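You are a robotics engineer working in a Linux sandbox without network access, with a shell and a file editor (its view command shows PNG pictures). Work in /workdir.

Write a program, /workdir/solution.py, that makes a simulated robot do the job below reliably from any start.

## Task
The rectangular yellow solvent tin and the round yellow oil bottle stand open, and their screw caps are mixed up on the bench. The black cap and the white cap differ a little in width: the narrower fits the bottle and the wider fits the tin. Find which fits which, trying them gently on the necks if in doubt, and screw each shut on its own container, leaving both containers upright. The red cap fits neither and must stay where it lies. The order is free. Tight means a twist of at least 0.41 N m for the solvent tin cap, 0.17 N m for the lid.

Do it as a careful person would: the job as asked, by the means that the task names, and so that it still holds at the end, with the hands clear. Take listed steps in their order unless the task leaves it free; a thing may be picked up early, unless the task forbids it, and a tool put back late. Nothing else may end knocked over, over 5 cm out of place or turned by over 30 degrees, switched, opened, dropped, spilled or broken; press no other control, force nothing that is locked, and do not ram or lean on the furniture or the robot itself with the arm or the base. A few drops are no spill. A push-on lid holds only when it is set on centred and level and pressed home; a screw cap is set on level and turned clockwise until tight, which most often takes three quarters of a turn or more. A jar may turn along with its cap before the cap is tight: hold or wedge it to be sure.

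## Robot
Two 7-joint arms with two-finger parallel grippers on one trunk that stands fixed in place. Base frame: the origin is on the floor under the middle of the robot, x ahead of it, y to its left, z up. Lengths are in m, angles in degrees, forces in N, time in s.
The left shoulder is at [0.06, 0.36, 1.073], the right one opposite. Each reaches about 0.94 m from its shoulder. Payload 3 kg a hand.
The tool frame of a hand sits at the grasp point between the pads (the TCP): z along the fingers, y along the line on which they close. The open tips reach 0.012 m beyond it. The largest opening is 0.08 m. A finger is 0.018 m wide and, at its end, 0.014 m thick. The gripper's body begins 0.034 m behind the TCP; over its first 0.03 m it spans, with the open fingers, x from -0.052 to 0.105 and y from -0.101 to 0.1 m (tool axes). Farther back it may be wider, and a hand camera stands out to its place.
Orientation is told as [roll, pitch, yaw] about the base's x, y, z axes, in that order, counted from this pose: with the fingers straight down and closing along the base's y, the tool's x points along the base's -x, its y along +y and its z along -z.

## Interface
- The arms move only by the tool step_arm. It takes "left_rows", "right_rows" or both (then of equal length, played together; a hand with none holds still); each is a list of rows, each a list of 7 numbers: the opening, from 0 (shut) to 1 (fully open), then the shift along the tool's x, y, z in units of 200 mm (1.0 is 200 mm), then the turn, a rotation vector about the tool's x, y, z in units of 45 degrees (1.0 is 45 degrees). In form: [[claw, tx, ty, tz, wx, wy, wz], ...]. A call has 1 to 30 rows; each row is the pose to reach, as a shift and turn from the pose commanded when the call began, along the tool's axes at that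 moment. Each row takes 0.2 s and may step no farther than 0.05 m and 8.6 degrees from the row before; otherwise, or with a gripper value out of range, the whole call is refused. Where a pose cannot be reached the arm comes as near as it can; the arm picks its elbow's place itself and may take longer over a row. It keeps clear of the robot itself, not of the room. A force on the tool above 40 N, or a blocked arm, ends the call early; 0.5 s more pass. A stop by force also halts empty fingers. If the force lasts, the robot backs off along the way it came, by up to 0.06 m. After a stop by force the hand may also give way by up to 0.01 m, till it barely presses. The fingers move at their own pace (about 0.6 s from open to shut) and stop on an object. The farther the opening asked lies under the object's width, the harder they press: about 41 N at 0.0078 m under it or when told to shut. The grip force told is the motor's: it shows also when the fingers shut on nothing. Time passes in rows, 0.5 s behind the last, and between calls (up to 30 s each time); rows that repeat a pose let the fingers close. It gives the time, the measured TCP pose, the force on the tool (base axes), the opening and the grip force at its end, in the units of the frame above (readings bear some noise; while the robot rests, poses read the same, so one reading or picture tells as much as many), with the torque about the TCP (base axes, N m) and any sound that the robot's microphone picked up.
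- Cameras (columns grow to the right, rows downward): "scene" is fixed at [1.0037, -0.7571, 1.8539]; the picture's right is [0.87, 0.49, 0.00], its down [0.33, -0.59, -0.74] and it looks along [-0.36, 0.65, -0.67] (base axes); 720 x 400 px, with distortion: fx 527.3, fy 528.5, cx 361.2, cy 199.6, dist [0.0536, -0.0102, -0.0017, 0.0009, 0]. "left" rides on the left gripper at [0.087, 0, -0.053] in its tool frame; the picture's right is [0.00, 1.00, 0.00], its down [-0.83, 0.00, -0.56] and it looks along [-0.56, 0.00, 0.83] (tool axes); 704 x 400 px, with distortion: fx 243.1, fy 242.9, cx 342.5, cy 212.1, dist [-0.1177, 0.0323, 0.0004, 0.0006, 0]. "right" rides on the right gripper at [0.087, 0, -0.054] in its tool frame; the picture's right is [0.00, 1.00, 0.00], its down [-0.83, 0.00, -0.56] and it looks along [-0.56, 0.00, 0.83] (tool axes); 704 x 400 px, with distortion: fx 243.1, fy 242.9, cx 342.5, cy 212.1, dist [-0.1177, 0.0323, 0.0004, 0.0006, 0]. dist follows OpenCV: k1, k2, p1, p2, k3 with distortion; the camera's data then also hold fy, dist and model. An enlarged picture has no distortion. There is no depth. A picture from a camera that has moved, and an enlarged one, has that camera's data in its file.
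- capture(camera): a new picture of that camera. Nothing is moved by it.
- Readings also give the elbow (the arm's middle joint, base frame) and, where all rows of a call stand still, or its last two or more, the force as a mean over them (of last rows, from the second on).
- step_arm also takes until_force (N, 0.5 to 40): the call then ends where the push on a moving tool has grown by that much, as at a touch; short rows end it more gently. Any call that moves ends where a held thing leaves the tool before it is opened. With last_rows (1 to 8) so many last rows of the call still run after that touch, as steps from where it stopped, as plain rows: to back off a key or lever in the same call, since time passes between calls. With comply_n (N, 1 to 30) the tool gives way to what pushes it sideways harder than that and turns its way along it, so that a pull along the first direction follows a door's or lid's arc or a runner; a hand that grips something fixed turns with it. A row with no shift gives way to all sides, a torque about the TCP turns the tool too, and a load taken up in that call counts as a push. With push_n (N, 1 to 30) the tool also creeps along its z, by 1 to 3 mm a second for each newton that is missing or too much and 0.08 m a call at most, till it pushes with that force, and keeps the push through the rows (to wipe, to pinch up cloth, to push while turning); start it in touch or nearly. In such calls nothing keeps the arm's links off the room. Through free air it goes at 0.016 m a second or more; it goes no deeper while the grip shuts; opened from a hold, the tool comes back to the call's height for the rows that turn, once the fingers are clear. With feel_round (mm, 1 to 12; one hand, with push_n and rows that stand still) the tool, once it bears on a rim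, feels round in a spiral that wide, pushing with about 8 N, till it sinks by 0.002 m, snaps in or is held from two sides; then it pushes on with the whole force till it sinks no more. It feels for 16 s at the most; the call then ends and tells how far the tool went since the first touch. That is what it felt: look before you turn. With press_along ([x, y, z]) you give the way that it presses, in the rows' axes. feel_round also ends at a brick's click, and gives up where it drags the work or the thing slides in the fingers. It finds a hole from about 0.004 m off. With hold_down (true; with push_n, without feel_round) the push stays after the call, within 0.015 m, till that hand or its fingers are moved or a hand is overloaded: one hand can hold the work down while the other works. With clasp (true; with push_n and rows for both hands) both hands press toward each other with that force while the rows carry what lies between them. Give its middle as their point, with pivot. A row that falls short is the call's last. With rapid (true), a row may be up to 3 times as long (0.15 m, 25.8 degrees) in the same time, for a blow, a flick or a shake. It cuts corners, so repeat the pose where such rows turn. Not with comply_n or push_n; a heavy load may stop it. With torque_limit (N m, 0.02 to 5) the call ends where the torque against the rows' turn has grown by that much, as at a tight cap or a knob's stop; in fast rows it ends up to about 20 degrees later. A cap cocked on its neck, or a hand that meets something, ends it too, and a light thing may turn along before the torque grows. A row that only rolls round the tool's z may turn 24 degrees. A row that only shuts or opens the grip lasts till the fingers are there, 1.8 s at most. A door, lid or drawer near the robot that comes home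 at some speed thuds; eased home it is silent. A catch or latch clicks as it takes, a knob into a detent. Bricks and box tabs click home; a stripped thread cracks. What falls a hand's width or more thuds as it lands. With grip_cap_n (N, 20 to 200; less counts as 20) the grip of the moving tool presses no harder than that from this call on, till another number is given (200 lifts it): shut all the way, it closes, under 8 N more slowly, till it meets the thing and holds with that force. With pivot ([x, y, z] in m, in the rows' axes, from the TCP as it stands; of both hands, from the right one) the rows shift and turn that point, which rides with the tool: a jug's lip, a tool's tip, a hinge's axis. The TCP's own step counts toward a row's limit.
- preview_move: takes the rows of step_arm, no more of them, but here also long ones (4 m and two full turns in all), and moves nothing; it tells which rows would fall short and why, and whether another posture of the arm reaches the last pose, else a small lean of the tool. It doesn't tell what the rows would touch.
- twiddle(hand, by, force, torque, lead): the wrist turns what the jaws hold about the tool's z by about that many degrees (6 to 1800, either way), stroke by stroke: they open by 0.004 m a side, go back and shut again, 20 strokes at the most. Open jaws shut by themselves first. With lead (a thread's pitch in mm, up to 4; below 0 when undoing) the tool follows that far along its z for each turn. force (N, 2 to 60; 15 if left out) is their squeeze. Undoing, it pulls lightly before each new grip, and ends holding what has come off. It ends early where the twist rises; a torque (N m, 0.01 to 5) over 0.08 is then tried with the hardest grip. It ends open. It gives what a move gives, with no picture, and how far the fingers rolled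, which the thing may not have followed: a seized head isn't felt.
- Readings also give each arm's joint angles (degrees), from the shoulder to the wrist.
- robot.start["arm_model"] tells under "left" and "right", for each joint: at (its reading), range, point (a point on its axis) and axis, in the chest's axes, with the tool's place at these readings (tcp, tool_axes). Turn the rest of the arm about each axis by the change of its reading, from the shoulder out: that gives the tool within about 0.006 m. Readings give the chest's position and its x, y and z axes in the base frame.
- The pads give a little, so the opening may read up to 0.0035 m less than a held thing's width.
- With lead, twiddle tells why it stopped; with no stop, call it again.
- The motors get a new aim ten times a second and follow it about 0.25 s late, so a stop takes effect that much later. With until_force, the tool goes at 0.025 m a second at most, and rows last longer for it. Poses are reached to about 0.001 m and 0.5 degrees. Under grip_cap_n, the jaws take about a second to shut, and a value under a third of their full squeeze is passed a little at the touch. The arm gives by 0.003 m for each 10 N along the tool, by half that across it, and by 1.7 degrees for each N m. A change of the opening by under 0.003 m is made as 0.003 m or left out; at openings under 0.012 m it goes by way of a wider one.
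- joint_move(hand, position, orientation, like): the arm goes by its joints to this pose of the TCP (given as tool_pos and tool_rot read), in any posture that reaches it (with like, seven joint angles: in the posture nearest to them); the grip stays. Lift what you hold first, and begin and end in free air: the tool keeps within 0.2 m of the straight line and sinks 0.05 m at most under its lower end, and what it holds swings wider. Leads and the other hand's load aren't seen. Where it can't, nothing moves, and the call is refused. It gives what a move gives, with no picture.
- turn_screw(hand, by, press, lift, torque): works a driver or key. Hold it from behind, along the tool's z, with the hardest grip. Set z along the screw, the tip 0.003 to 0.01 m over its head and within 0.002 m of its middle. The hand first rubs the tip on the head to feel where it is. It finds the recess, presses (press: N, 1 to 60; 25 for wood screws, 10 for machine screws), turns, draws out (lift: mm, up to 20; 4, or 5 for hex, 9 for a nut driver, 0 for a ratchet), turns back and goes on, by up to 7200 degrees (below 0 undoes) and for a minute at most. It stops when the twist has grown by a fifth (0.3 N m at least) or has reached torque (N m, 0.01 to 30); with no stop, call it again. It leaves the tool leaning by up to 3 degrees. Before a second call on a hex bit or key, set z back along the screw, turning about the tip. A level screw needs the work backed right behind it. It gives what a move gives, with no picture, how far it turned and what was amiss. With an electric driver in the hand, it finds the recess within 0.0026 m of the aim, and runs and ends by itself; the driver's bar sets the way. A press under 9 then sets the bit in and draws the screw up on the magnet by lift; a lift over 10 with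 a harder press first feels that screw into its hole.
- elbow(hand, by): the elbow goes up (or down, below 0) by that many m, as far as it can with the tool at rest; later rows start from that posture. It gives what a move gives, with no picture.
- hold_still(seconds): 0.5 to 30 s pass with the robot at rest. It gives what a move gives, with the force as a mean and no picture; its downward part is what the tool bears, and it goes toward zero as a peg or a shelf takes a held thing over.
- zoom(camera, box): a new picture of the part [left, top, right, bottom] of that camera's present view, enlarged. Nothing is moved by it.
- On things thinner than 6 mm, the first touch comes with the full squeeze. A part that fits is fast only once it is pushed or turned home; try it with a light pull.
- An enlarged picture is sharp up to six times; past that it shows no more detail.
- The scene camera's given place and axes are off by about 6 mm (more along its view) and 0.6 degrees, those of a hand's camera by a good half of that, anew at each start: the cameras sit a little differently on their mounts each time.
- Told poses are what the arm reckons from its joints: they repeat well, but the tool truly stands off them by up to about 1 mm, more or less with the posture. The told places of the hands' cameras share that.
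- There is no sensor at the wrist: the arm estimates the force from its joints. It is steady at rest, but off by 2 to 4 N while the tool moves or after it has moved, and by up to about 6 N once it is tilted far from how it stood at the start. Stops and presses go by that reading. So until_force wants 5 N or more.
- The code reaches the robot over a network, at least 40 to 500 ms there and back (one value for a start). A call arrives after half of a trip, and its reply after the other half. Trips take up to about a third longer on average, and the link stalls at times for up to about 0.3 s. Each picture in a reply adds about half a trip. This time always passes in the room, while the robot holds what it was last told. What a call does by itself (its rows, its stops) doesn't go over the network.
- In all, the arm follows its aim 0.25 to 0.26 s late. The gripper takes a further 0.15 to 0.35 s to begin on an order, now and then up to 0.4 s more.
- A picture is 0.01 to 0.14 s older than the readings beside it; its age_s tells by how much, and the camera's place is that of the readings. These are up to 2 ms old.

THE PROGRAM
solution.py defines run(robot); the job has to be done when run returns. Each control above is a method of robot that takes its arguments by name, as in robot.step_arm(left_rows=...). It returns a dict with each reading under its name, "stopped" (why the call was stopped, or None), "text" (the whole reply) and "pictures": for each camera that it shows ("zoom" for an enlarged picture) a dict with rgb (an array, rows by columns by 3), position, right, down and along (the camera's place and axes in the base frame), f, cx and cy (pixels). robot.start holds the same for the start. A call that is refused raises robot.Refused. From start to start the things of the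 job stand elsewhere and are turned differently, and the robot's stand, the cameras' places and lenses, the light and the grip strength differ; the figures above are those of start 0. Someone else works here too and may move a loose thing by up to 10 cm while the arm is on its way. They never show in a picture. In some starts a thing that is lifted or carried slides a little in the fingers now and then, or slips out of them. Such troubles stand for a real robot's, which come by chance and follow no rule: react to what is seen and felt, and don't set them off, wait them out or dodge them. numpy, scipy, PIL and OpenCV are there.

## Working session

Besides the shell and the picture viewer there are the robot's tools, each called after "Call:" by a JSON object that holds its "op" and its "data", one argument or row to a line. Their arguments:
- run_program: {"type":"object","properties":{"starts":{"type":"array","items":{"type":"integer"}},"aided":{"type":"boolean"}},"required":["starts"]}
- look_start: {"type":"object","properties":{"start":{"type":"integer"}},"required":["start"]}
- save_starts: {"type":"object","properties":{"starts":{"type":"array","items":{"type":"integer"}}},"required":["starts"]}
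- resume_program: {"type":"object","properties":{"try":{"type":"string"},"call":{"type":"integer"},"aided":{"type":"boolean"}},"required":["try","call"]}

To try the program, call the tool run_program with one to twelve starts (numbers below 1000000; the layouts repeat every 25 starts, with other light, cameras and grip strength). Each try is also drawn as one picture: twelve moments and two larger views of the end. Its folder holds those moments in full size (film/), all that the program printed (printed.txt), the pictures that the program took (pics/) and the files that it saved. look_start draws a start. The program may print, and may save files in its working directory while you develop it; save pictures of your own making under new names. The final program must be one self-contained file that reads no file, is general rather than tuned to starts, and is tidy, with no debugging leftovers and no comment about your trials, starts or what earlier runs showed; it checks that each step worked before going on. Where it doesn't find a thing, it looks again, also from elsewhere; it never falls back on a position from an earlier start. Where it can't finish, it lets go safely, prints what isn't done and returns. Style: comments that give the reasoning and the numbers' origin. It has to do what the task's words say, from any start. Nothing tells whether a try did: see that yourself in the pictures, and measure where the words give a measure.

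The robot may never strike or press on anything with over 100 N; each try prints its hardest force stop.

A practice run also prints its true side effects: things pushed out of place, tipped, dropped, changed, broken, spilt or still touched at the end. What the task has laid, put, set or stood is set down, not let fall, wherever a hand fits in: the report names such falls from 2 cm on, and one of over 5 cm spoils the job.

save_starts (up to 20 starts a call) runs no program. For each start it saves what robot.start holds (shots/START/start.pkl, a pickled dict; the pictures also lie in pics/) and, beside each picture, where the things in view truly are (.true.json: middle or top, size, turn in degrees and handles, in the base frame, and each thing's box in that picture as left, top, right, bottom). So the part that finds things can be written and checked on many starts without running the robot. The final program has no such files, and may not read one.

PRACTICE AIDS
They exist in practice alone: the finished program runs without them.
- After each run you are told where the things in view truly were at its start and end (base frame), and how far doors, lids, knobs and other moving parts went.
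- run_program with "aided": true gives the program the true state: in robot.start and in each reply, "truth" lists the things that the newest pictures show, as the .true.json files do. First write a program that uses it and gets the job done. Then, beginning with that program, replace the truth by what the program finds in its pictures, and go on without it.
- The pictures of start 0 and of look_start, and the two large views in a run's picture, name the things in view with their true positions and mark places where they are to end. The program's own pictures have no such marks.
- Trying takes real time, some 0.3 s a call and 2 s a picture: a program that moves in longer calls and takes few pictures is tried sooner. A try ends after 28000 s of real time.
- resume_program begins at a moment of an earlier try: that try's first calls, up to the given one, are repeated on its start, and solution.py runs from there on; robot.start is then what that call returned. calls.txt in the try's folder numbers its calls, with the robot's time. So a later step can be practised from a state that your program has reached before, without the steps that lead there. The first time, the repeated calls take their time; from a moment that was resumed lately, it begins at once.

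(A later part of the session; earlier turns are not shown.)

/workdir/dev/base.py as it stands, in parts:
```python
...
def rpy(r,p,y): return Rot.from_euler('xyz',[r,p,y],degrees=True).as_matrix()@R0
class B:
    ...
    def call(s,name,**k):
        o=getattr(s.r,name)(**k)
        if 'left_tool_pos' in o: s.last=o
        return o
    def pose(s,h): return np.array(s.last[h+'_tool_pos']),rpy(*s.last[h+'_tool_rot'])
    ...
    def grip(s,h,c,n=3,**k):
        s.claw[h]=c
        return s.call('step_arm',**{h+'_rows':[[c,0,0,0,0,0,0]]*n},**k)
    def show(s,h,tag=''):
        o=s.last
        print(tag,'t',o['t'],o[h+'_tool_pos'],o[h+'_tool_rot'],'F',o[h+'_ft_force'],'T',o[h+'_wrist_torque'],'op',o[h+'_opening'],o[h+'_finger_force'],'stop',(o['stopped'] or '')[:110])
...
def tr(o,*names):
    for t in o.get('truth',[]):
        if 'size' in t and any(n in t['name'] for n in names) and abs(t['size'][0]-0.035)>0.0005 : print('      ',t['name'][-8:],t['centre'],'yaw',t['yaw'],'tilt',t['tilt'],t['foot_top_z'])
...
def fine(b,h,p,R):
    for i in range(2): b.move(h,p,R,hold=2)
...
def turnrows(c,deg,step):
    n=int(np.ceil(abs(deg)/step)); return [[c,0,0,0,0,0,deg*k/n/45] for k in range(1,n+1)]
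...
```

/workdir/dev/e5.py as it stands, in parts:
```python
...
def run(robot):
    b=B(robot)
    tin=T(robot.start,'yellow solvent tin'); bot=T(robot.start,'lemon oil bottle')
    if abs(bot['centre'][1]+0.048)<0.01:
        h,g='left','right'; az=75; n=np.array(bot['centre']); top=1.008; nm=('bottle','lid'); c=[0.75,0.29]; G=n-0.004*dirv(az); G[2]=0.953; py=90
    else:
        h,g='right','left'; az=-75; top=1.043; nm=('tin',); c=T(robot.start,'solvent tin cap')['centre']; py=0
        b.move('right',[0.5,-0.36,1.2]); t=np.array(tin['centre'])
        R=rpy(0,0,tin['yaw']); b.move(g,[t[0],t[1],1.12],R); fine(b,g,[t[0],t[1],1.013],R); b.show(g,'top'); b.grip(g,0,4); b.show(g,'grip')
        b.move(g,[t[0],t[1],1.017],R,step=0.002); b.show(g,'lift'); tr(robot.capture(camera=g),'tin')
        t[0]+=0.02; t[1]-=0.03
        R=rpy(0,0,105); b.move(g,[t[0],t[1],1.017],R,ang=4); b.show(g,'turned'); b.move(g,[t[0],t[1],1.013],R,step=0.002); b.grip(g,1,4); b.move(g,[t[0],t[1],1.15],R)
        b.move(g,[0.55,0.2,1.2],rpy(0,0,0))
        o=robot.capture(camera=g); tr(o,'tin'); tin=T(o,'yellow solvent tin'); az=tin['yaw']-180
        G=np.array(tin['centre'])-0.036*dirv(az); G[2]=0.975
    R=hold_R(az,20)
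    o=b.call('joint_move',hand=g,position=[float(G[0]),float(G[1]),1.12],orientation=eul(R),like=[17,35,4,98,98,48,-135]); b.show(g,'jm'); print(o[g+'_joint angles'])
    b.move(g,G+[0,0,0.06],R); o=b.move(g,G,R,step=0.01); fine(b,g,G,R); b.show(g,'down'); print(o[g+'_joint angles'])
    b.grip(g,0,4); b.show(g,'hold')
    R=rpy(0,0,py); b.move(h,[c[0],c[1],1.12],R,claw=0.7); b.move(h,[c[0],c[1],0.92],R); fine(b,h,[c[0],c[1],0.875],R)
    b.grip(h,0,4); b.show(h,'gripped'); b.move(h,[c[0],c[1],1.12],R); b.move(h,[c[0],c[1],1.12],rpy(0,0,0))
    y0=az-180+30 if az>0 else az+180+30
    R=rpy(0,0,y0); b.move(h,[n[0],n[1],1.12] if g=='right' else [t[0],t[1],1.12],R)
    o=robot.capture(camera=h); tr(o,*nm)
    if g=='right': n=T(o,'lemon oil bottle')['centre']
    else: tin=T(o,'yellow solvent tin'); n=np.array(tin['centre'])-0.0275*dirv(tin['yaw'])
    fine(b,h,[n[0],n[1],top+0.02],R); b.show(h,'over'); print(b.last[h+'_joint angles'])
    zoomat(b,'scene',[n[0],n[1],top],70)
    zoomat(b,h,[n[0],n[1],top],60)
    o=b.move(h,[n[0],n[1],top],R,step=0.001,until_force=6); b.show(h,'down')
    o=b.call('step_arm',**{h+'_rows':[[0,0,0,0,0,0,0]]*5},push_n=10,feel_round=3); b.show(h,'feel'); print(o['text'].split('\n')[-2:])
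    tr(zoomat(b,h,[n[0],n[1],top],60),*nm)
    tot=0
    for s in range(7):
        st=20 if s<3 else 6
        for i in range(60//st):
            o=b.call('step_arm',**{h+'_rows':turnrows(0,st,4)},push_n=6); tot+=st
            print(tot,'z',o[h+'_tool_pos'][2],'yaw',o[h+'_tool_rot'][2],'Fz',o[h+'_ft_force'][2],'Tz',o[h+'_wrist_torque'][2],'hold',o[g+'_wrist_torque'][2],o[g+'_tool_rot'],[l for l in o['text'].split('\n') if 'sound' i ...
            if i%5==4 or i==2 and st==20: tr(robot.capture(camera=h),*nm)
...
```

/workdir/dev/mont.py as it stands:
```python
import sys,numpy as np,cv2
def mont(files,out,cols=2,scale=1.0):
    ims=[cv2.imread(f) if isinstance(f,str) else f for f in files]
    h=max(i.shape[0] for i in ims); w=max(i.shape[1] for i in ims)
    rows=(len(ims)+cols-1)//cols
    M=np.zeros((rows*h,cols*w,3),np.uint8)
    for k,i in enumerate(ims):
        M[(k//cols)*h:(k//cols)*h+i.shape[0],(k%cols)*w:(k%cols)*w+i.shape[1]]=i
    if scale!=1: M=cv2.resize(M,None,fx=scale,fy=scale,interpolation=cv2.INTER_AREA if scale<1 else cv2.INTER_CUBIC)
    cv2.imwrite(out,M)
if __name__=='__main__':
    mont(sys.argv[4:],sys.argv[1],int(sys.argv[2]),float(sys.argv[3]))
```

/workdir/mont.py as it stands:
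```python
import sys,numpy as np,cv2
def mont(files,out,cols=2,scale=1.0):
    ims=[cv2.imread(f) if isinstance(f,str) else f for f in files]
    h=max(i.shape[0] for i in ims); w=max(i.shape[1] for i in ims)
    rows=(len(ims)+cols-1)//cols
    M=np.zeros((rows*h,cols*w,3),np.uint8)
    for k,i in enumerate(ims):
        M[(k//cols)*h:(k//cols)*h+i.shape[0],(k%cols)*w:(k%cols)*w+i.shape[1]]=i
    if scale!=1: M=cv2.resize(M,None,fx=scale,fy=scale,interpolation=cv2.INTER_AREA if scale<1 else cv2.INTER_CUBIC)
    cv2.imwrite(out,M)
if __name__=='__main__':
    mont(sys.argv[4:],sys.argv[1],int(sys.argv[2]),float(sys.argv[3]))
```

```bash
cd /workdir; for d in $(ls -d runs/* | tail -2); do echo $d; cat $d/printed.txt | cut -c1-230 | sed 's/ \[\] $//'; done; python3 mont.py v/a.png 4 0.65 $(for d in $(ls -d runs/* | tail -2); do ls $d/pics/*zoom*.png; done)
```

```text
runs/008_start12
top t 6.4 [0.6845, 0.0327, 1.0131] [0.2, -0.1, -4.0] F [-0.3, -0.8, 1.7] T [-0.03, 0.0, 0.01] op 0.08 0.0 stop 
grip t 8.5 [0.6844, 0.033, 1.013] [0.1, -0.1, -4.0] F [-0.5, -0.2, 2.1] T [-0.05, 0.01, -0.02] op 0.0611 32.4 stop 
lift t 10.0 [0.6843, 0.0331, 1.016] [0.2, -0.1, -4.0] F [-0.6, 0.3, -2.2] T [-0.15, -0.08, -0.08] op 0.0611 33.0 stop 
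       vent tin [0.684, 0.033, 0.955] yaw -4.0 tilt 0 [0.863, 1.046]
        tin cap [0.65, -0.271, 0.867] yaw -90.0 tilt 0 [0.86, 0.874]
turned t 16.9 [0.7036, 0.002, 1.0181] [0.3, 0.1, 104.7] F [-0.4, -0.3, -1.9] T [0.01, 0.05, -0.11] op 0.0611 33.2 stop 
       vent tin [0.705, 0.002, 0.951] yaw 105.0 tilt 0 [0.86, 1.043]
        tin cap [0.65, -0.271, 0.867] yaw -90.0 tilt 0 [0.86, 0.874]
jm t 30.6 [0.6958, 0.0368, 1.1205] [0.3, -69.8, -75.4] F [-1.2, 3.8, 3.2] T [0.29, 0.09, -0.56] op 0.08 0.0 stop 
[14.9, 16.2, 3.7, 105.0, 87.0, 51.1, -114.3]
down t 36.9 [0.6959, 0.0372, 0.975] [0.3, -69.7, -74.9] F [-1.2, 3.0, 3.6] T [0.24, 0.07, -0.35] op 0.08 0.1 stop 
[13.4, 28.4, 5.4, 106.4, 97.4, 50.9, -132.1]
hold t 39.0 [0.6958, 0.0371, 0.975] [0.4, -69.8, -75.1] F [-0.5, 2.7, 3.4] T [0.21, 0.01, -0.37] op 0.0611 32.7 stop 
gripped t 47.7 [0.6503, -0.2708, 0.8749] [0.0, -0.1, 0.0] F [-1.0, -0.8, 0.1] T [0.12, -0.05, 0.06] op 0.0322 33.1 stop 
       vent tin [0.706, 0.002, 0.951] yaw 105.0 tilt 0 [0.86, 1.043]
        tin cap [0.703, 0.002, 1.112] yaw 45.0 tilt 0 [1.105, 1.119]
over t 58.7 [0.7127, -0.0245, 1.0629] [0.0, 0.0, 134.8] F [-0.3, -0.9, 1.1] T [0.29, -0.14, 0.06] op 0.0322 32.9 stop 
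[12.7, 38.0, 22.2, 67.0, -13.7, 77.5, -101.3]
down t 64.7 [0.7127, -0.0241, 1.0526] [0.0, 0.0, 134.8] F [-0.4, -2.1, 1.6] T [0.4, -0.06, 0.21] op 0.0322 33.2 stop stopped in row 15 (right hand): the force on the tool changed by as much as was asked; the commanded pose now 
feel t 82.1 [0.7122, -0.0257, 1.0528] [-0.6, -0.1, 134.4] F [2.5, 4.2, 8.8] T [0.45, -0.15, 0.11] op 0.0322 32.9 stop 
['chest position: [-0.0001, 0.0002, 1.0729]', 'chest axes: [[1.0, 0.0, 0.0002], [0.0, 1.0, -0.0001], [-0.0002, 0.0001, 1.0]]']
       vent tin [0.705, 0.001, 0.952] yaw 105.0 tilt 1 [0.86, 1.044]
        tin cap [0.712, -0.026, 1.045] yaw 44.0 tilt 1 [1.038, 1.052]
20 z 1.0525 yaw 115.4 Fz 3.9 Tz 0.0 hold -0.53 [1.3, -69.7, -76.2]
40 z 1.0521 yaw 95.5 Fz 5.9 Tz 0.19 hold -0.44 [1.1, -69.8, -75.9]
60 z 1.0519 yaw 75.6 Fz 5.8 Tz 0.01 hold -0.46 [1.0, -69.8, -75.9]
       vent tin [0.705, 0.001, 0.952] yaw 105.0 tilt 0 [0.86, 1.044]
        tin cap [0.712, -0.026, 1.044] yaw -14.0 tilt 0 [1.037, 1.051]
80 z 1.0485 yaw 115.1 Fz 5.2 Tz 0.0 hold -0.59 [0.6, -69.9, -75.8]
100 z 1.0481 yaw 95.3 Fz 5.3 Tz 0.06 hold -0.33 [0.1, -69.9, -75.2]
120 z 1.0479 yaw 75.5 Fz 7.8 Tz -0.02 hold -0.4 [0.1, -69.9, -75.1]
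       vent tin [0.705, 0.001, 0.951] yaw 105.0 tilt 0 [0.86, 1.043]
        tin cap [0.712, -0.025, 1.043] yaw -74.0 tilt 0 [1.036, 1.05]
140 z 1.046 yaw 116.3 Fz 6.5 Tz 0.44 hold -1.0 [0.2, -69.9, -76.0]
160 z 1.0461 yaw 96.2 Fz 6.8 Tz 0.35 hold -1.02 [0.2, -69.8, -75.9]
180 z 1.0461 yaw 76.4 Fz 4.9 Tz 0.36 hold -1.08 [0.4, -69.8, -75.9]
       vent tin [0.705, 0.001, 0.952] yaw 104.0 tilt 0 [0.86, 1.043]
        tin cap [0.712, -0.026, 1.043] yaw -130.0 tilt 0 [1.035, 1.05]
186 z 1.0461 yaw 129.9 Fz 5.0 Tz 0.21 hold -0.79 [0.5, -69.9, -75.8]
192 z 1.0461 yaw 124.0 Fz 6.7 Tz 0.3 hold -0.79 [0.5, -69.8, -76.1]
198 z 1.046 yaw 118.3 Fz 6.4 Tz 0.3 hold -0.87 [0.4, -69.9, -76.0]
204 z 1.046 yaw 112.2 Fz 6.6 Tz 0.18 hold -0.87 [0.6, -69.8, -76.2]
210 z 1.0459 yaw 106.6 Fz 8.2 Tz 0.5 hold -1.0 [0.2, -69.9, -75.9]
       vent tin [0.704, 0.001, 0.951] yaw 104.0 tilt 0 [0.86, 1.043]
        tin cap [0.711, -0.025, 1.042] yaw -157.0 tilt 0 [1.035, 1.049]
216 z 1.046 yaw 100.3 Fz 4.2 Tz 0.24 hold -0.99 [0.3, -69.8, -75.9]
222 z 1.0459 yaw 94.2 Fz 5.1 Tz 0.21 hold -0.69 [0.3, -69.8, -75.8]
228 z 1.046 yaw 88.2 Fz 5.7 Tz 0.41 hold -0.83 [0.3, -69.8, -75.8]
234 z 1.046 yaw 82.1 Fz 5.8 Tz 0.34 hold -0.69 [0.3, -69.8, -75.5]
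240 z 1.046 yaw 76.3 Fz 8.0 Tz 0.24 hold -0.69 [0.3, -69.8, -75.7]
       vent tin [0.705, 0.001, 0.952] yaw 104.0 tilt 0 [0.86, 1.043]
        tin cap [0.712, -0.025, 1.042] yaw 175.0 tilt 0 [1.035, 1.049]
246 z 1.0459 yaw 130.0 Fz 7.2 Tz 0.38 hold -0.78 [0.1, -69.7, -75.7]
252 z 1.0459 yaw 124.4 Fz 5.1 Tz 0.47 hold -0.89 [0.2, -69.9, -75.9]
258 z 1.0458 yaw 118.4 Fz 5.9 Tz 0.37 hold -0.96 [0.4, -69.9, -76.2]
264 z 1.0458 yaw 112.5 Fz 5.1 Tz 0.54 hold -0.96 [0.3, -69.7, -76.0]
270 z 1.0458 yaw 106.5 Fz 6.0 Tz 0.59 hold -1.06 [0.4, -69.8, -76.3]
       vent tin [0.704, 0.001, 0.952] yaw 104.0 tilt 0 [0.86, 1.043]
        tin cap [0.711, -0.025, 1.042] yaw 149.0 tilt 0 [1.035, 1.049]
276 z 1.0457 yaw 100.4 Fz 4.2 Tz 0.51 hold -0.85 [0.3, -69.8, -76.2]
282 z 1.046 yaw 94.6 Fz 6.8 Tz 0.57 hold -1.09 [0.3, -69.8, -76.2]
288 z 1.046 yaw 88.7 Fz 7.4 Tz 0.8 hold -1.08 [0.3, -69.8, -76.3]
294 z 1.0461 yaw 82.9 Fz 4.9 Tz 0.7 hold -0.84 [0.2, -69.7, -75.8]
300 z 1.0461 yaw 76.6 Fz 7.8 Tz 0.71 hold -0.65 [-0.1, -69.7, -75.4]
       vent tin [0.705, 0.002, 0.951] yaw 104.0 tilt 0 [0.86, 1.043]
        tin cap [0.712, -0.024, 1.042] yaw 141.0 tilt 0 [1.034, 1.049]
306 z 1.0461 yaw 130.6 Fz 8.9 Tz 0.66 hold -1.15 [0.2, -69.7, -76.2]
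312 z 1.046 yaw 124.7 Fz 7.4 Tz 0.48 hold -0.92 [0.0, -69.9, -75.9]
318 z 1.0461 yaw 118.2 Fz 5.9 Tz 0.35 hold -0.91 [0.3, -69.8, -76.1]
324 z 1.046 yaw 112.9 Fz 5.2 Tz 0.61 hold -1.14 [0.3, -69.9, -76.4]
330 z 1.046 yaw 107.0 Fz 6.7 Tz 0.92 hold -1.11 [0.2, -69.9, -76.4]
       vent tin [0.704, 0.001, 0.952] yaw 104.0 tilt 0 [0.86, 1.043]
        tin cap [0.711, -0.026, 1.041] yaw 136.0 tilt 0 [1.034, 1.049]
336 z 1.046 yaw 101.0 Fz 5.7 Tz 0.79 hold -1.23 [0.2, -69.7, -76.2]
342 z 1.0458 yaw 94.5 Fz 8.5 Tz 0.69 hold -0.89 [0.3, -69.9, -76.1]
348 z 1.0457 yaw 88.4 Fz 6.5 Tz 0.51 hold -0.74 [0.2, -69.8, -75.7]
354 z 1.0457 yaw 82.6 Fz 5.4 Tz 0.79 hold -0.94 [0.2, -69.8, -75.8]
360 z 1.0459 yaw 76.7 Fz 6.8 Tz 0.79 hold -0.87 [-0.3, -69.7, -75.2]
       vent tin [0.705, 0.003, 0.952] yaw 104.0 tilt 0 [0.86, 1.043]
        tin cap [0.712, -0.024, 1.042] yaw 134.0 tilt 0 [1.034, 1.049]
366 z 1.046 yaw 130.9 Fz 6.6 Tz 0.81 hold -1.39 [0.3, -69.8, -76.6]
372 z 1.0458 yaw 125.0 Fz 3.8 Tz 0.73 hold -1.33 [0.4, -69.8, -76.5]
378 z 1.0458 yaw 118.6 Fz 7.2 Tz 0.59 hold -1.26 [0.4, -69.8, -76.5]
384 z 1.0458 yaw 112.4 Fz 6.3 Tz 0.38 hold -0.88 [0.4, -69.8, -76.2]
390 z 1.0459 yaw 106.8 Fz 5.2 Tz 0.76 hold -1.16 [0.6, -69.8, -76.6]
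       vent tin [0.704, 0.002, 0.952] yaw 104.0 tilt 0 [0.86, 1.043]
        tin cap [0.711, -0.025, 1.041] yaw 134.0 tilt 0 [1.034, 1.049]
396 z 1.0461 yaw 101.1 Fz 4.8 Tz 0.85 hold -1.25 [0.5, -69.7, -76.5]
402 z 1.0461 yaw 94.4 Fz 6.4 Tz 0.68 hold -1.07 [0.1, -69.8, -75.8]
408 z 1.046 yaw 88.4 Fz 7.0 Tz 0.48 hold -0.96 [0.4, -69.7, -76.0]
414 z 1.046 yaw 82.4 Fz 5.8 Tz 0.48 hold -0.78 [0.4, -69.8, -75.8]
420 z 1.0461 yaw 76.7 Fz 5.1 Tz 0.75 hold -0.89 [0.1, -69.7, -75.7]
       vent tin [0.705, 0.002, 0.951] yaw 104.0 tilt 0 [0.86, 1.043]
        tin cap [0.712, -0.024, 1.041] yaw 133.0 tilt 0 [1.034, 1.049]
runs/008_start7
jm t 4.2 [0.7168, -0.0523, 1.1198] [0.3, -70.2, 74.6] F [0.0, -0.2, 1.7] T [-0.12, 0.02, -0.17] op 0.0801 0.1 stop 
[14.5, 18.7, 1.7, 101.6, 86.2, 53.4, -113.5]
down t 9.9 [0.7172, -0.052, 0.9531] [-0.8, -69.8, 75.6] F [-0.1, -0.2, 1.5] T [-0.16, 0.09, -0.37] op 0.0801 0.1 stop 
[14.6, 33.3, 1.4, 101.9, 96.4, 54.3, -131.9]
hold t 11.7 [0.7173, -0.052, 0.953] [-0.9, -69.8, 75.7] F [0.1, -0.3, 1.4] T [-0.11, 0.11, -0.33] op 0.0605 39.0 stop 
gripped t 21.2 [0.75, 0.2899, 0.8746] [0.2, -0.1, 90.1] F [0.5, -0.8, -0.5] T [0.25, 0.09, -0.04] op 0.0286 39.2 stop 
       l bottle [0.718, -0.048, 0.934] yaw 115.0 tilt 0 [0.86, 1.008]
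       lid [0.719, -0.023, 1.112] yaw 110.0 tilt 0 [1.104, 1.121]
over t 32.2 [0.7181, -0.0486, 1.0279] [0.0, 0.1, -75.3] F [0.3, 0.4, 0.1] T [0.01, 0.31, 0.08] op 0.0283 38.8 stop 
[22.5, 51.1, 19.1, 48.9, -15.0, 81.9, -38.4]
down t 37.1 [0.7178, -0.0478, 1.0144] [0.0, 0.0, -75.3] F [-0.3, 0.5, 1.1] T [0.05, 0.15, 0.15] op 0.0283 38.9 stop stopped in row 17 (left hand): the force on the tool changed by as much as was asked; the commanded pose now l
feel t 54.5 [0.7156, -0.0468, 1.0145] [0.7, -0.4, -76.2] F [4.0, -0.5, 9.0] T [-0.02, 0.45, -0.01] op 0.0283 39.2 stop 
['chest position: [-0.0001, 0.0001, 1.073]', 'chest axes: [[1.0, 0.0, 0.0001], [0.0, 1.0, 0.0], [-0.0001, 0.0, 1.0]]']
       l bottle [0.717, -0.047, 0.934] yaw 116.0 tilt 1 [0.86, 1.009]
       lid [0.716, -0.047, 1.007] yaw 104.0 tilt 1 [0.998, 1.015]
20 z 1.0144 yaw -95.6 Fz 6.7 Tz -0.06 hold -0.32 [-2.2, -69.9, 77.0]
40 z 1.0141 yaw -115.5 Fz 5.7 Tz 0.14 hold -0.32 [-2.0, -69.9, 76.9]
60 z 1.0141 yaw -135.6 Fz 5.6 Tz 0.05 hold -0.31 [-2.2, -69.9, 77.1]
       l bottle [0.717, -0.047, 0.934] yaw 116.0 tilt 1 [0.86, 1.009]
       lid [0.716, -0.047, 1.006] yaw 44.0 tilt 1 [0.998, 1.014]
80 z 1.0091 yaw -95.6 Fz 5.5 Tz 0.06 hold -0.22 [-1.7, -69.9, 76.5]
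100 z 1.009 yaw -115.2 Fz 4.7 Tz 0.07 hold -0.2 [-2.1, -70.0, 77.0]
120 z 1.0087 yaw -135.6 Fz 7.6 Tz 0.08 hold -0.24 [-2.0, -69.9, 76.9]
       l bottle [0.717, -0.047, 0.934] yaw 116.0 tilt 1 [0.86, 1.009]
       lid [0.716, -0.048, 1.005] yaw -15.0 tilt 1 [0.997, 1.014]
140 z 1.0041 yaw -95.5 Fz 5.0 Tz 0.05 hold -0.39 [-2.0, -69.8, 76.8]
160 z 1.0038 yaw -115.5 Fz 5.4 Tz 0.07 hold -0.42 [-1.8, -69.8, 76.7]
180 z 1.0037 yaw -135.6 Fz 6.8 Tz 0.11 hold -0.17 [-2.7, -69.8, 77.6]
       l bottle [0.717, -0.047, 0.934] yaw 116.0 tilt 1 [0.86, 1.009]
       lid [0.715, -0.047, 1.005] yaw -75.0 tilt 1 [0.996, 1.013]
186 z 0.9985 yaw -80.8 Fz 5.9 Tz 0.41 hold -0.78 [-1.5, -69.8, 75.5]
192 z 0.9988 yaw -86.5 Fz 6.0 Tz 0.54 hold -0.7 [-1.4, -69.8, 75.4]
198 z 0.999 yaw -92.6 Fz 7.0 Tz 0.37 hold -0.75 [-1.4, -69.8, 75.5]
204 z 0.9991 yaw -98.9 Fz 5.7 Tz 0.46 hold -0.65 [-1.5, -69.9, 75.8]
210 z 0.9991 yaw -105.0 Fz 5.9 Tz 0.23 hold -0.4 [-1.7, -69.9, 76.3]
       l bottle [0.717, -0.048, 0.934] yaw 116.0 tilt 1 [0.86, 1.009]
       lid [0.716, -0.048, 1.005] yaw -104.0 tilt 1 [0.996, 1.013]
216 z 0.999 yaw -111.3 Fz 7.1 Tz 0.25 hold -0.51 [-1.8, -69.8, 76.3]
222 z 0.999 yaw -116.8 Fz 6.7 Tz 0.43 hold -0.78 [-1.8, -69.8, 76.0]
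228 z 0.9992 yaw -122.7 Fz 7.0 Tz 0.44 hold -0.65 [-2.2, -69.8, 76.3]
234 z 0.9992 yaw -129.0 Fz 7.1 Tz 0.49 hold -0.53 [-2.2, -69.8, 76.6]
240 z 0.9992 yaw -134.9 Fz 5.4 Tz 0.1 hold -0.37 [-2.3, -69.8, 76.9]
       l bottle [0.717, -0.047, 0.934] yaw 116.0 tilt 1 [0.86, 1.009]
       lid [0.715, -0.048, 1.004] yaw -134.0 tilt 1 [0.996, 1.013]
246 z 0.9977 yaw -80.7 Fz 8.0 Tz 0.58 hold -0.88 [-0.8, -69.9, 74.7]
252 z 0.9987 yaw -86.7 Fz 7.8 Tz 0.35 hold -0.81 [-1.0, -69.9, 75.0]
258 z 0.9988 yaw -92.7 Fz 5.5 Tz 0.41 hold -0.71 [-1.0, -69.8, 74.9]
264 z 0.999 yaw -98.7 Fz 6.6 Tz 0.49 hold -0.76 [-1.4, -70.0, 75.4]
270 z 0.9989 yaw -104.9 Fz 6.5 Tz 0.42 hold -0.61 [-1.3, -69.9, 75.4]
       l bottle [0.717, -0.048, 0.934] yaw 116.0 tilt 1 [0.86, 1.009]
       lid [0.716, -0.048, 1.004] yaw -155.0 tilt 1 [0.996, 1.012]
276 z 0.9989 yaw -110.8 Fz 5.5 Tz 0.42 hold -0.69 [-1.6, -69.9, 75.7]
282 z 0.9989 yaw -116.0 Fz 6.5 Tz 0.69 hold -0.97 [-1.6, -69.8, 75.1]
288 z 0.9989 yaw -121.9 Fz 5.9 Tz 0.75 hold -0.9 [-1.8, -69.9, 75.4]
294 z 0.999 yaw -128.5 Fz 5.6 Tz 0.61 hold -0.95 [-2.3, -69.8, 76.1]
300 z 0.999 yaw -135.0 Fz 6.1 Tz 0.31 hold -0.72 [-1.6, -69.7, 75.7]
       l bottle [0.717, -0.048, 0.934] yaw 116.0 tilt 1 [0.86, 1.009]
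       lid [0.716, -0.047, 1.004] yaw -165.0 tilt 1 [0.995, 1.012]
306 z 0.9974 yaw -80.4 Fz 6.3 Tz 0.7 hold -0.9 [-1.0, -70.0, 74.8]
312 z 0.9987 yaw -86.4 Fz 8.8 Tz 0.55 hold -0.9 [-0.8, -70.0, 74.7]
318 z 0.9989 yaw -92.2 Fz 5.5 Tz 0.82 hold -1.01 [-1.2, -69.9, 74.7]
324 z 0.9989 yaw -98.3 Fz 6.8 Tz 0.7 hold -0.86 [-0.8, -70.1, 74.5]
330 z 0.999 yaw -104.3 Fz 5.4 Tz 0.65 hold -0.84 [-1.6, -70.0, 75.5]
       l bottle [0.717, -0.049, 0.934] yaw 116.0 tilt 1 [0.86, 1.009]
       lid [0.716, -0.05, 1.004] yaw -165.0 tilt 1 [0.995, 1.012]
336 z 0.9991 yaw -110.6 Fz 5.9 Tz 0.73 hold -0.8 [-2.0, -70.1, 75.9]
342 z 0.9992 yaw -116.0 Fz 5.9 Tz 0.9 hold -1.03 [-2.3, -69.8, 75.8]
348 z 0.9994 yaw -121.9 Fz 5.4 Tz 0.78 hold -0.93 [-2.6, -70.0, 76.1]
354 z 0.9995 yaw -128.4 Fz 4.7 Tz 0.52 hold -0.8 [-3.4, -70.0, 77.4]
360 z 0.9997 yaw -134.0 Fz 6.2 Tz 0.64 hold -0.84 [-3.9, -70.0, 77.7]
       l bottle [0.716, -0.049, 0.935] yaw 116.0 tilt 2 [0.86, 1.01]
       lid [0.713, -0.05, 1.004] yaw -165.0 tilt 2 [0.996, 1.013]
366 z 0.9976 yaw -80.5 Fz 7.5 Tz 0.66 hold -0.96 [-0.6, -69.8, 74.3]
372 z 0.9989 yaw -86.3 Fz 7.5 Tz 0.56 hold -0.8 [-0.6, -69.9, 74.5]
378 z 0.9988 yaw -92.0 Fz 6.5 Tz 0.91 hold -1.03 [-0.8, -70.0, 74.2]
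384 z 0.9992 yaw -98.2 Fz 7.0 Tz 0.86 hold -0.99 [-0.8, -70.0, 74.3]
390 z 0.9993 yaw -104.4 Fz 7.5 Tz 0.73 hold -0.9 [-1.3, -70.1, 75.0]
       l bottle [0.718, -0.049, 0.935] yaw 116.0 tilt 2 [0.859, 1.01]
       lid [0.716, -0.051, 1.004] yaw -165.0 tilt 2 [0.995, 1.013]
396 z 0.9995 yaw -110.3 Fz 5.5 Tz 0.74 hold -0.79 [-2.1, -70.0, 75.9]
402 z 0.9995 yaw -116.0 Fz 7.1 Tz 0.89 hold -0.99 [-2.3, -69.7, 75.7]
408 z 0.9995 yaw -122.1 Fz 7.0 Tz 0.67 hold -0.86 [-3.0, -69.9, 76.6]
414 z 0.9996 yaw -128.2 Fz 6.6 Tz 0.3 hold -0.65 [-3.2, -70.0, 77.2]
420 z 0.9999 yaw -134.1 Fz 5.8 Tz 0.71 hold -0.86 [-4.3, -69.9, 78.1]
       l bottle [0.716, -0.049, 0.935] yaw 116.0 tilt 3 [0.859, 1.01]
       lid [0.713, -0.05, 1.004] yaw -164.0 tilt 3 [0.996, 1.013]
Traceback (most recent call last):
  File "solution.py", line 111, in run
    zoomat(b,h,[n[0],n[1],top],60)
    ~~~~~~^^^^^^^^^^^^^^^^^^^^^^^^
  File "solution.py", line 50, in zoomat
    return b.r.zoom(camera=cam,box=[int(u-half*1.76),int(v-half),int(u+half*1.76),int(v+half)])
           ~~~~~~~~^^^^^^^^^^^^^^^^^^^^^^^^^^^^^^^^^^^^^^^^^^^^^^^^^^^^^^^^^^^^^^^^^^^^^^^^^^^^
Refused: 406 is not a number from 0 to 400
```

```bash
cd /workdir; python3 - <<'E'
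s=open('dev/e5.py').read()
i=s.index("    o=b.call('step_arm',**{h+'_rows':[[0,0,0,0,0,0,0]]*5}")
s=s[:i]+'''    p0=b.pose(h)[0]; tot=0; seen=set(b.last.keys())
    def helix(deg,step): return [[0,0,0,r[6]*45/360*0.003/0.2,0,0,r[6]] for r in turnrows(0,deg,step)]
    for s in range(7):
        st=20 if s<3 else 6; L=[]
        for i in range(60//st):
            o=b.call('step_arm',**{h+'_rows':helix(st,3) if tot<270 else turnrows(0,st,3)},**(dict(push_n=5) if s==0 else {})); tot+=st
            L.append('%d:%.2f/%.2f'%(tot,o[h+'_wrist_torque'][2],o[g+'_wrist_torque'][2]))
            new=set(o.keys())-seen; seen|=new
            if new or o['stopped']: print(new,o['text'].split('\\n')[-2:])
        print(' '.join(L),o[h+'_tool_pos'],o[h+'_ft_force']); tr(robot.capture(camera=h),nm[-1] if g=='right' else 'tin cap')
        b.grip(h,0.5,4); fine(b,h,p0-[0,0,0.003*min(tot,270)/360],R); b.grip(h,0,4)
    b.grip(h,0.5,4); fine(b,h,p0-[0,0,0.002],rpy(0,0,y0-60)); b.grip(h,0,4); L=[]
    for i in range(15):
        o=b.call('step_arm',**{h+'_rows':turnrows(0,-4,2)}); L.append('%d:%.2f/%.2f'%(-4*i-4,o[h+'_wrist_torque'][2],o[g+'_wrist_torque'][2]))
    print(' '.join(L)); tr(robot.capture(camera=h),nm[-1] if g=='right' else 'tin cap')
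'''
s=s.replace("b.show(g,","str((g,").replace("'top');","'top'));").replace("'grip')","'grip'))").replace("'lift');","'lift'));").replace("'turned');","'turned'));").replace("'jm'); print(o[g+'_joint angles'])","'jm'))").replace("(g,'down'); print(o[g+'_joint angles'])","(g,'down'))").replace("'hold')","'hold'))")
open('dev/e6.py','w').write(s)
E
cat dev/base.py dev/e6.py > solution.py; python3 -m py_compile solution.py; cat >> solution.py <<'E'
import builtins,sys
_run=run
def run(robot):
    _run(robot); print('.'*1500)
E
```

```text
(no output)
```

Call:
{"op": "run_program", "data": {
  "starts": [7,12],
  "aided": true
}}

```text
start 7: the program ran to its end; ended at 174 s after 126 calls; force stops 0; side effects: lemon oil is still touched; lemon oil/cap is still touched; picture: runs/009_start7/film.png
truly, at the start (base frame, m): yellow solvent tin middle [0.768, 0.428, 0.951], turned -16.0 degrees; lemon oil bottle middle [0.718, -0.048, 0.934], turned 115.0 degrees; solvent tin cap middle [0.75, -0.13, 0.867], turned -90.0 degrees; lid middle [0.72, 0.07, 0.871], turned -90.0 degrees
truly, at the end (base frame, m): yellow solvent tin middle [0.768, 0.428, 0.951], turned -16.0 degrees; lemon oil bottle middle [0.717, -0.048, 0.934], turned 115.0 degrees; lid middle [0.71, -0.07, 0.994], turned 26.0 degrees; solvent tin cap middle [0.75, -0.13, 0.867], turned -90.0 degrees; lid middle [0.72, 0.07, 0.871], turned -90.0 degrees; brown canvas cloth middle [0.998, 0.223, 0.866], its own corners [[0.966, 0.305, 0.866], [0.95, 0.155, 0.866], [1.028, 0.143, 0.866], [1.042, 0.291, 0.866]], 100% lying open
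truly, parts that move: top tool chest drawer slides from 0 (shut) to 375 (open) mm: 0 at the start, 0 to 0 on the way, 0 at the end
0.07/-0.28 276:0.07/-0.28 282:-0.03/-0.28 288:0.02/-0.28 294:0.04/-0.30 300:0.14/-0.31 [0.7167, -0.0497, 1.0242] [-0.4, 0.4, -1.2]
       lid [0.71, -0.07, 0.995] yaw 25.0 tilt 76 [0.975, 1.014]
306:0.09/-0.29 312:0.06/-0.27 318:0.07/-0.29 324:0.17/-0.27 330:-0.11/-0.28 336:0.19/-0.27 342:0.03/-0.30 348:0.00/-0.28 354:0.01/-0.30 360:0.13/-0.30 [0.7171, -0.0495, 1.0239] [0.9, 0.8, 0.9]
       lid [0.71, -0.07, 0.995] yaw 26.0 tilt 76 [0.975, 1.014]
366:0.03/-0.17 372:-0.01/-0.19 378:0.12/-0.17 384:0.03/-0.16 390:0.10/-0.16 396:0.07/-0.16 402:0.12/-0.15 408:0.16/-0.17 414:0.03/-0.16 420:0.03/-0.16 [0.7169, -0.0491, 1.0238] [-0.1, 0.0, -0.1]
       lid [0.71, -0.07, 0.994] yaw 26.0 tilt 76 [0.975, 1.014]
-4:0.08/-0.12 -8:0.05/-0.11 -12:0.07/-0.12 -16:0.09/-0.14 -20:0.24/-0.14 -24:0.10/-0.15 -28:0.02/-0.17 -32:0.05/-0.14 -36:0.16/-0.13 -40:0.02/-0.14 -44:-0.06/-0.14 -48:0.13/-0.12 -52:0.18/-0.13 -56:0.00/-0.13 -60:0.04/-0.14
       lid [0.71, -0.07, 0.994] yaw 26.0 tilt 76 [0.975, 1.014]
....................................................................................................................................................................................................................................................................................................................................................................................................................................................................................................................................................................................................................................................................................................................................................................................................................................................................................................................................................................................................................................................................................................................................................................................................................................................................................................................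........................................................................................................................................................................................................................................

start 12: the program ran to its end; ended at 226 s after 139 calls; force stops 0; side effects: solvent tin is still touched; solvent tin/cap is still touched; picture: runs/009_start12/film.png
truly, at the start (base frame, m): yellow solvent tin middle [0.684, 0.033, 0.951], turned -4.0 degrees; lemon oil bottle middle [0.756, -0.286, 0.934], turned -72.0 degrees; lid middle [0.65, 0.149, 0.868], turned -90.0 degrees; solvent tin cap middle [0.65, -0.271, 0.867], turned -90.0 degrees; small glass jar middle [0.66, -0.4, 0.895], turned -90.0 degrees; lid middle [0.62, -0.071, 0.871], turned -90.0 degrees
truly, at the end (base frame, m): yellow solvent tin middle [0.705, 0.002, 0.952], turned 105.0 degrees; lemon oil bottle middle [0.756, -0.286, 0.934], turned -72.0 degrees; solvent tin cap middle [0.712, -0.025, 1.042], turned 158.0 degrees; lid middle [0.65, 0.149, 0.868], turned -90.0 degrees; lid middle [0.62, -0.071, 0.871], turned -90.0 degrees; brown canvas cloth middle [0.898, 0.223, 0.866], its own corners [[0.866, 0.305, 0.866], [0.85, 0.155, 0.866], [0.928, 0.143, 0.866], [0.942, 0.291, 0.866]], 100% lying open; guitar body middle [1.033, 0.141, 0.893], turned -90.0 degrees; small glass jar middle [0.661, -0.402, 0.895], turned -90.0 degrees
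truly, parts that move: top tool chest drawer slides from 0 (shut) to 375 (open) mm: 0 at the start, 0 to 0 on the way, 0 at the end; second tool chest drawer slides from 0 (shut) to 375 (open) mm: 0 at the start, 0 to 0 on the way, 0 at the end; third tool chest drawer slides from 0 (shut) to 375 (open) mm: 0 at the start, 0 to 0 on the way, 0 at the end; tilt disc screw turns from 0 (shut) to 360 (open) degrees: 0 at the start, 0 to 0 on the way, 0 at the end
3 288:0.48/-0.76 294:0.69/-0.88 300:0.70/-0.90 [0.7124, -0.0239, 1.0504] [-5.1, -2.2, 1.4]
        tin cap [0.712, -0.025, 1.042] yaw 134.0 tilt 0 [1.035, 1.049]
306:0.83/-1.02 312:0.69/-0.89 318:0.75/-0.81 324:0.43/-0.62 330:0.80/-0.96 336:0.75/-0.78 342:0.50/-0.74 348:0.59/-0.70 354:0.59/-0.71 360:0.78/-0.67 [0.7127, -0.0237, 1.0499] [-3.7, -1.6, 0.7]
        tin cap [0.713, -0.024, 1.042] yaw 134.0 tilt 0 [1.035, 1.049]
366:0.79/-0.86 372:0.65/-0.78 378:0.67/-0.67 384:0.37/-0.51 390:0.80/-0.93 396:0.77/-0.91 402:0.70/-0.74 408:0.63/-0.78 414:0.73/-0.90 420:0.80/-0.79 [0.7127, -0.0241, 1.0505] [-3.2, -1.6, 0.1]
        tin cap [0.713, -0.024, 1.042] yaw 134.0 tilt 0 [1.035, 1.049]
-4:-0.42/-0.21 -8:-0.51/-0.22 -12:-0.55/-0.01 -16:-0.64/-0.01 -20:-0.54/-0.05 -24:-0.58/-0.18 -28:-0.44/-0.22 -32:-0.33/-0.28 -36:-0.64/-0.05 -40:-0.65/0.11 -44:-0.56/0.14 -48:-0.61/-0.02 -52:-0.29/-0.19 -56:-0.31/-0.31 -60:-0.17/-0.41
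        tin cap [0.712, -0.025, 1.042] yaw 158.0 tilt 0 [1.035, 1.049]
............................................................................................................................................................................................................................................................................................................................................................................................................................................................................................................................................................................................................................................................................................................................................................................................................................................................................................................................................................................................................................................................................................................................................................................................................................................................................................................................................................................................................................................................................................................................................................
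```

```bash
cd /workdir; for d in $(ls -d runs/* | tail -2); do echo $d; sed -n '/^down/,$p' $d/printed.txt | grep -v '\.\.\.\.'| cut -c1-230 ; done; python3 mont.py v/a.png 2 0.8 $(for d in $(ls -d runs/* | tail -2); do ls $d/pics/*zoom*.png; done)
```

```text
runs/009_start12
down t 64.7 [0.7127, -0.0241, 1.0526] [0.0, 0.0, 134.8] F [-0.4, -2.1, 1.6] T [0.4, -0.06, 0.21] op 0.0322 33.2 stop stopped in row 15 (right hand): the force on the tool changed by as much as was asked; the commanded pose now 
20:0.23/-0.25 40:-0.08/-0.37 60:0.00/-0.31 [0.7131, -0.0238, 1.0519] [-2.9, -1.8, 4.4]
        tin cap [0.713, -0.024, 1.044] yaw -15.0 tilt 0 [1.037, 1.051]
80:0.05/-0.44 100:-0.05/-0.40 120:0.10/-0.33 [0.7129, -0.024, 1.0512] [-2.0, -2.3, 0.9]
        tin cap [0.713, -0.024, 1.043] yaw -75.0 tilt 0 [1.036, 1.05]
140:0.06/-0.40 160:0.12/-0.35 180:0.11/-0.47 [0.7124, -0.0238, 1.0511] [-0.5, -3.1, 0.7]
        tin cap [0.712, -0.025, 1.043] yaw -135.0 tilt 0 [1.036, 1.05]
186:-0.07/-0.27 192:0.08/-0.26 198:-0.03/-0.28 204:0.01/-0.25 210:0.06/-0.27 216:0.03/-0.27 222:0.06/-0.24 228:0.07/-0.27 234:0.03/-0.23 240:0.12/-0.22 [0.7128, -0.0239, 1.0511] [0.1, -1.8, 0.7]
        tin cap [0.713, -0.024, 1.042] yaw 166.0 tilt 0 [1.035, 1.049]
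246:0.27/-0.44 252:0.35/-0.55 258:0.41/-0.71 264:0.65/-0.80 270:0.89/-0.92 276:0.76/-0.92 282:0.65/-0.83 288:0.48/-0.76 294:0.69/-0.88 300:0.70/-0.90 [0.7124, -0.0239, 1.0504] [-5.1, -2.2, 1.4]
        tin cap [0.712, -0.025, 1.042] yaw 134.0 tilt 0 [1.035, 1.049]
306:0.83/-1.02 312:0.69/-0.89 318:0.75/-0.81 324:0.43/-0.62 330:0.80/-0.96 336:0.75/-0.78 342:0.50/-0.74 348:0.59/-0.70 354:0.59/-0.71 360:0.78/-0.67 [0.7127, -0.0237, 1.0499] [-3.7, -1.6, 0.7]
        tin cap [0.713, -0.024, 1.042] yaw 134.0 tilt 0 [1.035, 1.049]
366:0.79/-0.86 372:0.65/-0.78 378:0.67/-0.67 384:0.37/-0.51 390:0.80/-0.93 396:0.77/-0.91 402:0.70/-0.74 408:0.63/-0.78 414:0.73/-0.90 420:0.80/-0.79 [0.7127, -0.0241, 1.0505] [-3.2, -1.6, 0.1]
        tin cap [0.713, -0.024, 1.042] yaw 134.0 tilt 0 [1.035, 1.049]
-4:-0.42/-0.21 -8:-0.51/-0.22 -12:-0.55/-0.01 -16:-0.64/-0.01 -20:-0.54/-0.05 -24:-0.58/-0.18 -28:-0.44/-0.22 -32:-0.33/-0.28 -36:-0.64/-0.05 -40:-0.65/0.11 -44:-0.56/0.14 -48:-0.61/-0.02 -52:-0.29/-0.19 -56:-0.31/-0.31 -60:-0.17/
        tin cap [0.712, -0.025, 1.042] yaw 158.0 tilt 0 [1.035, 1.049]
runs/009_start7
down t 34.8 [0.7168, -0.0494, 1.0263] [0.2, -0.2, -75.4] F [0.9, 0.5, 1.7] T [0.04, 0.37, 0.12] op 0.0283 39.4 stop stopped in row 7 (left hand): the force on the tool changed by as much as was asked; the commanded pose now li
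20:0.05/-0.20 40:0.02/-0.34 60:0.05/-0.24 [0.7163, -0.0502, 1.0261] [-1.5, 1.4, 5.8]
       lid [0.716, -0.051, 1.016] yaw 45.0 tilt 0 [1.008, 1.024]
80:-0.02/-0.22 100:0.06/-0.26 120:-0.03/-0.25 [0.7171, -0.0498, 1.0253] [0.3, -0.9, -0.2]
       lid [0.71, -0.07, 0.995] yaw 25.0 tilt 76 [0.975, 1.014]
140:0.02/-0.24 160:0.07/-0.29 180:0.13/-0.29 [0.716, -0.0491, 1.0244] [0.9, 0.5, -1.0]
       lid [0.71, -0.07, 0.995] yaw 25.0 tilt 76 [0.975, 1.014]
186:-0.05/-0.27 192:-0.09/-0.27 198:0.02/-0.26 204:0.11/-0.27 210:0.06/-0.28 216:-0.04/-0.26 222:0.00/-0.26 228:0.06/-0.26 234:-0.03/-0.26 240:0.12/-0.26 [0.7168, -0.0495, 1.0237] [-0.4, 1.2, -0.2]
       lid [0.71, -0.07, 0.995] yaw 25.0 tilt 76 [0.975, 1.014]
246:-0.05/-0.29 252:0.03/-0.30 258:0.19/-0.27 264:-0.04/-0.28 270:-0.07/-0.28 276:0.07/-0.28 282:-0.03/-0.28 288:0.02/-0.28 294:0.04/-0.30 300:0.14/-0.31 [0.7167, -0.0497, 1.0242] [-0.4, 0.4, -1.2]
       lid [0.71, -0.07, 0.995] yaw 25.0 tilt 76 [0.975, 1.014]
306:0.09/-0.29 312:0.06/-0.27 318:0.07/-0.29 324:0.17/-0.27 330:-0.11/-0.28 336:0.19/-0.27 342:0.03/-0.30 348:0.00/-0.28 354:0.01/-0.30 360:0.13/-0.30 [0.7171, -0.0495, 1.0239] [0.9, 0.8, 0.9]
       lid [0.71, -0.07, 0.995] yaw 26.0 tilt 76 [0.975, 1.014]
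366:0.03/-0.17 372:-0.01/-0.19 378:0.12/-0.17 384:0.03/-0.16 390:0.10/-0.16 396:0.07/-0.16 402:0.12/-0.15 408:0.16/-0.17 414:0.03/-0.16 420:0.03/-0.16 [0.7169, -0.0491, 1.0238] [-0.1, 0.0, -0.1]
       lid [0.71, -0.07, 0.994] yaw 26.0 tilt 76 [0.975, 1.014]
-4:0.08/-0.12 -8:0.05/-0.11 -12:0.07/-0.12 -16:0.09/-0.14 -20:0.24/-0.14 -24:0.10/-0.15 -28:0.02/-0.17 -32:0.05/-0.14 -36:0.16/-0.13 -40:0.02/-0.14 -44:-0.06/-0.14 -48:0.13/-0.12 -52:0.18/-0.13 -56:0.00/-0.13 -60:0.04/-0.14
       lid [0.71, -0.07, 0.994] yaw 26.0 tilt 76 [0.975, 1.014]
```

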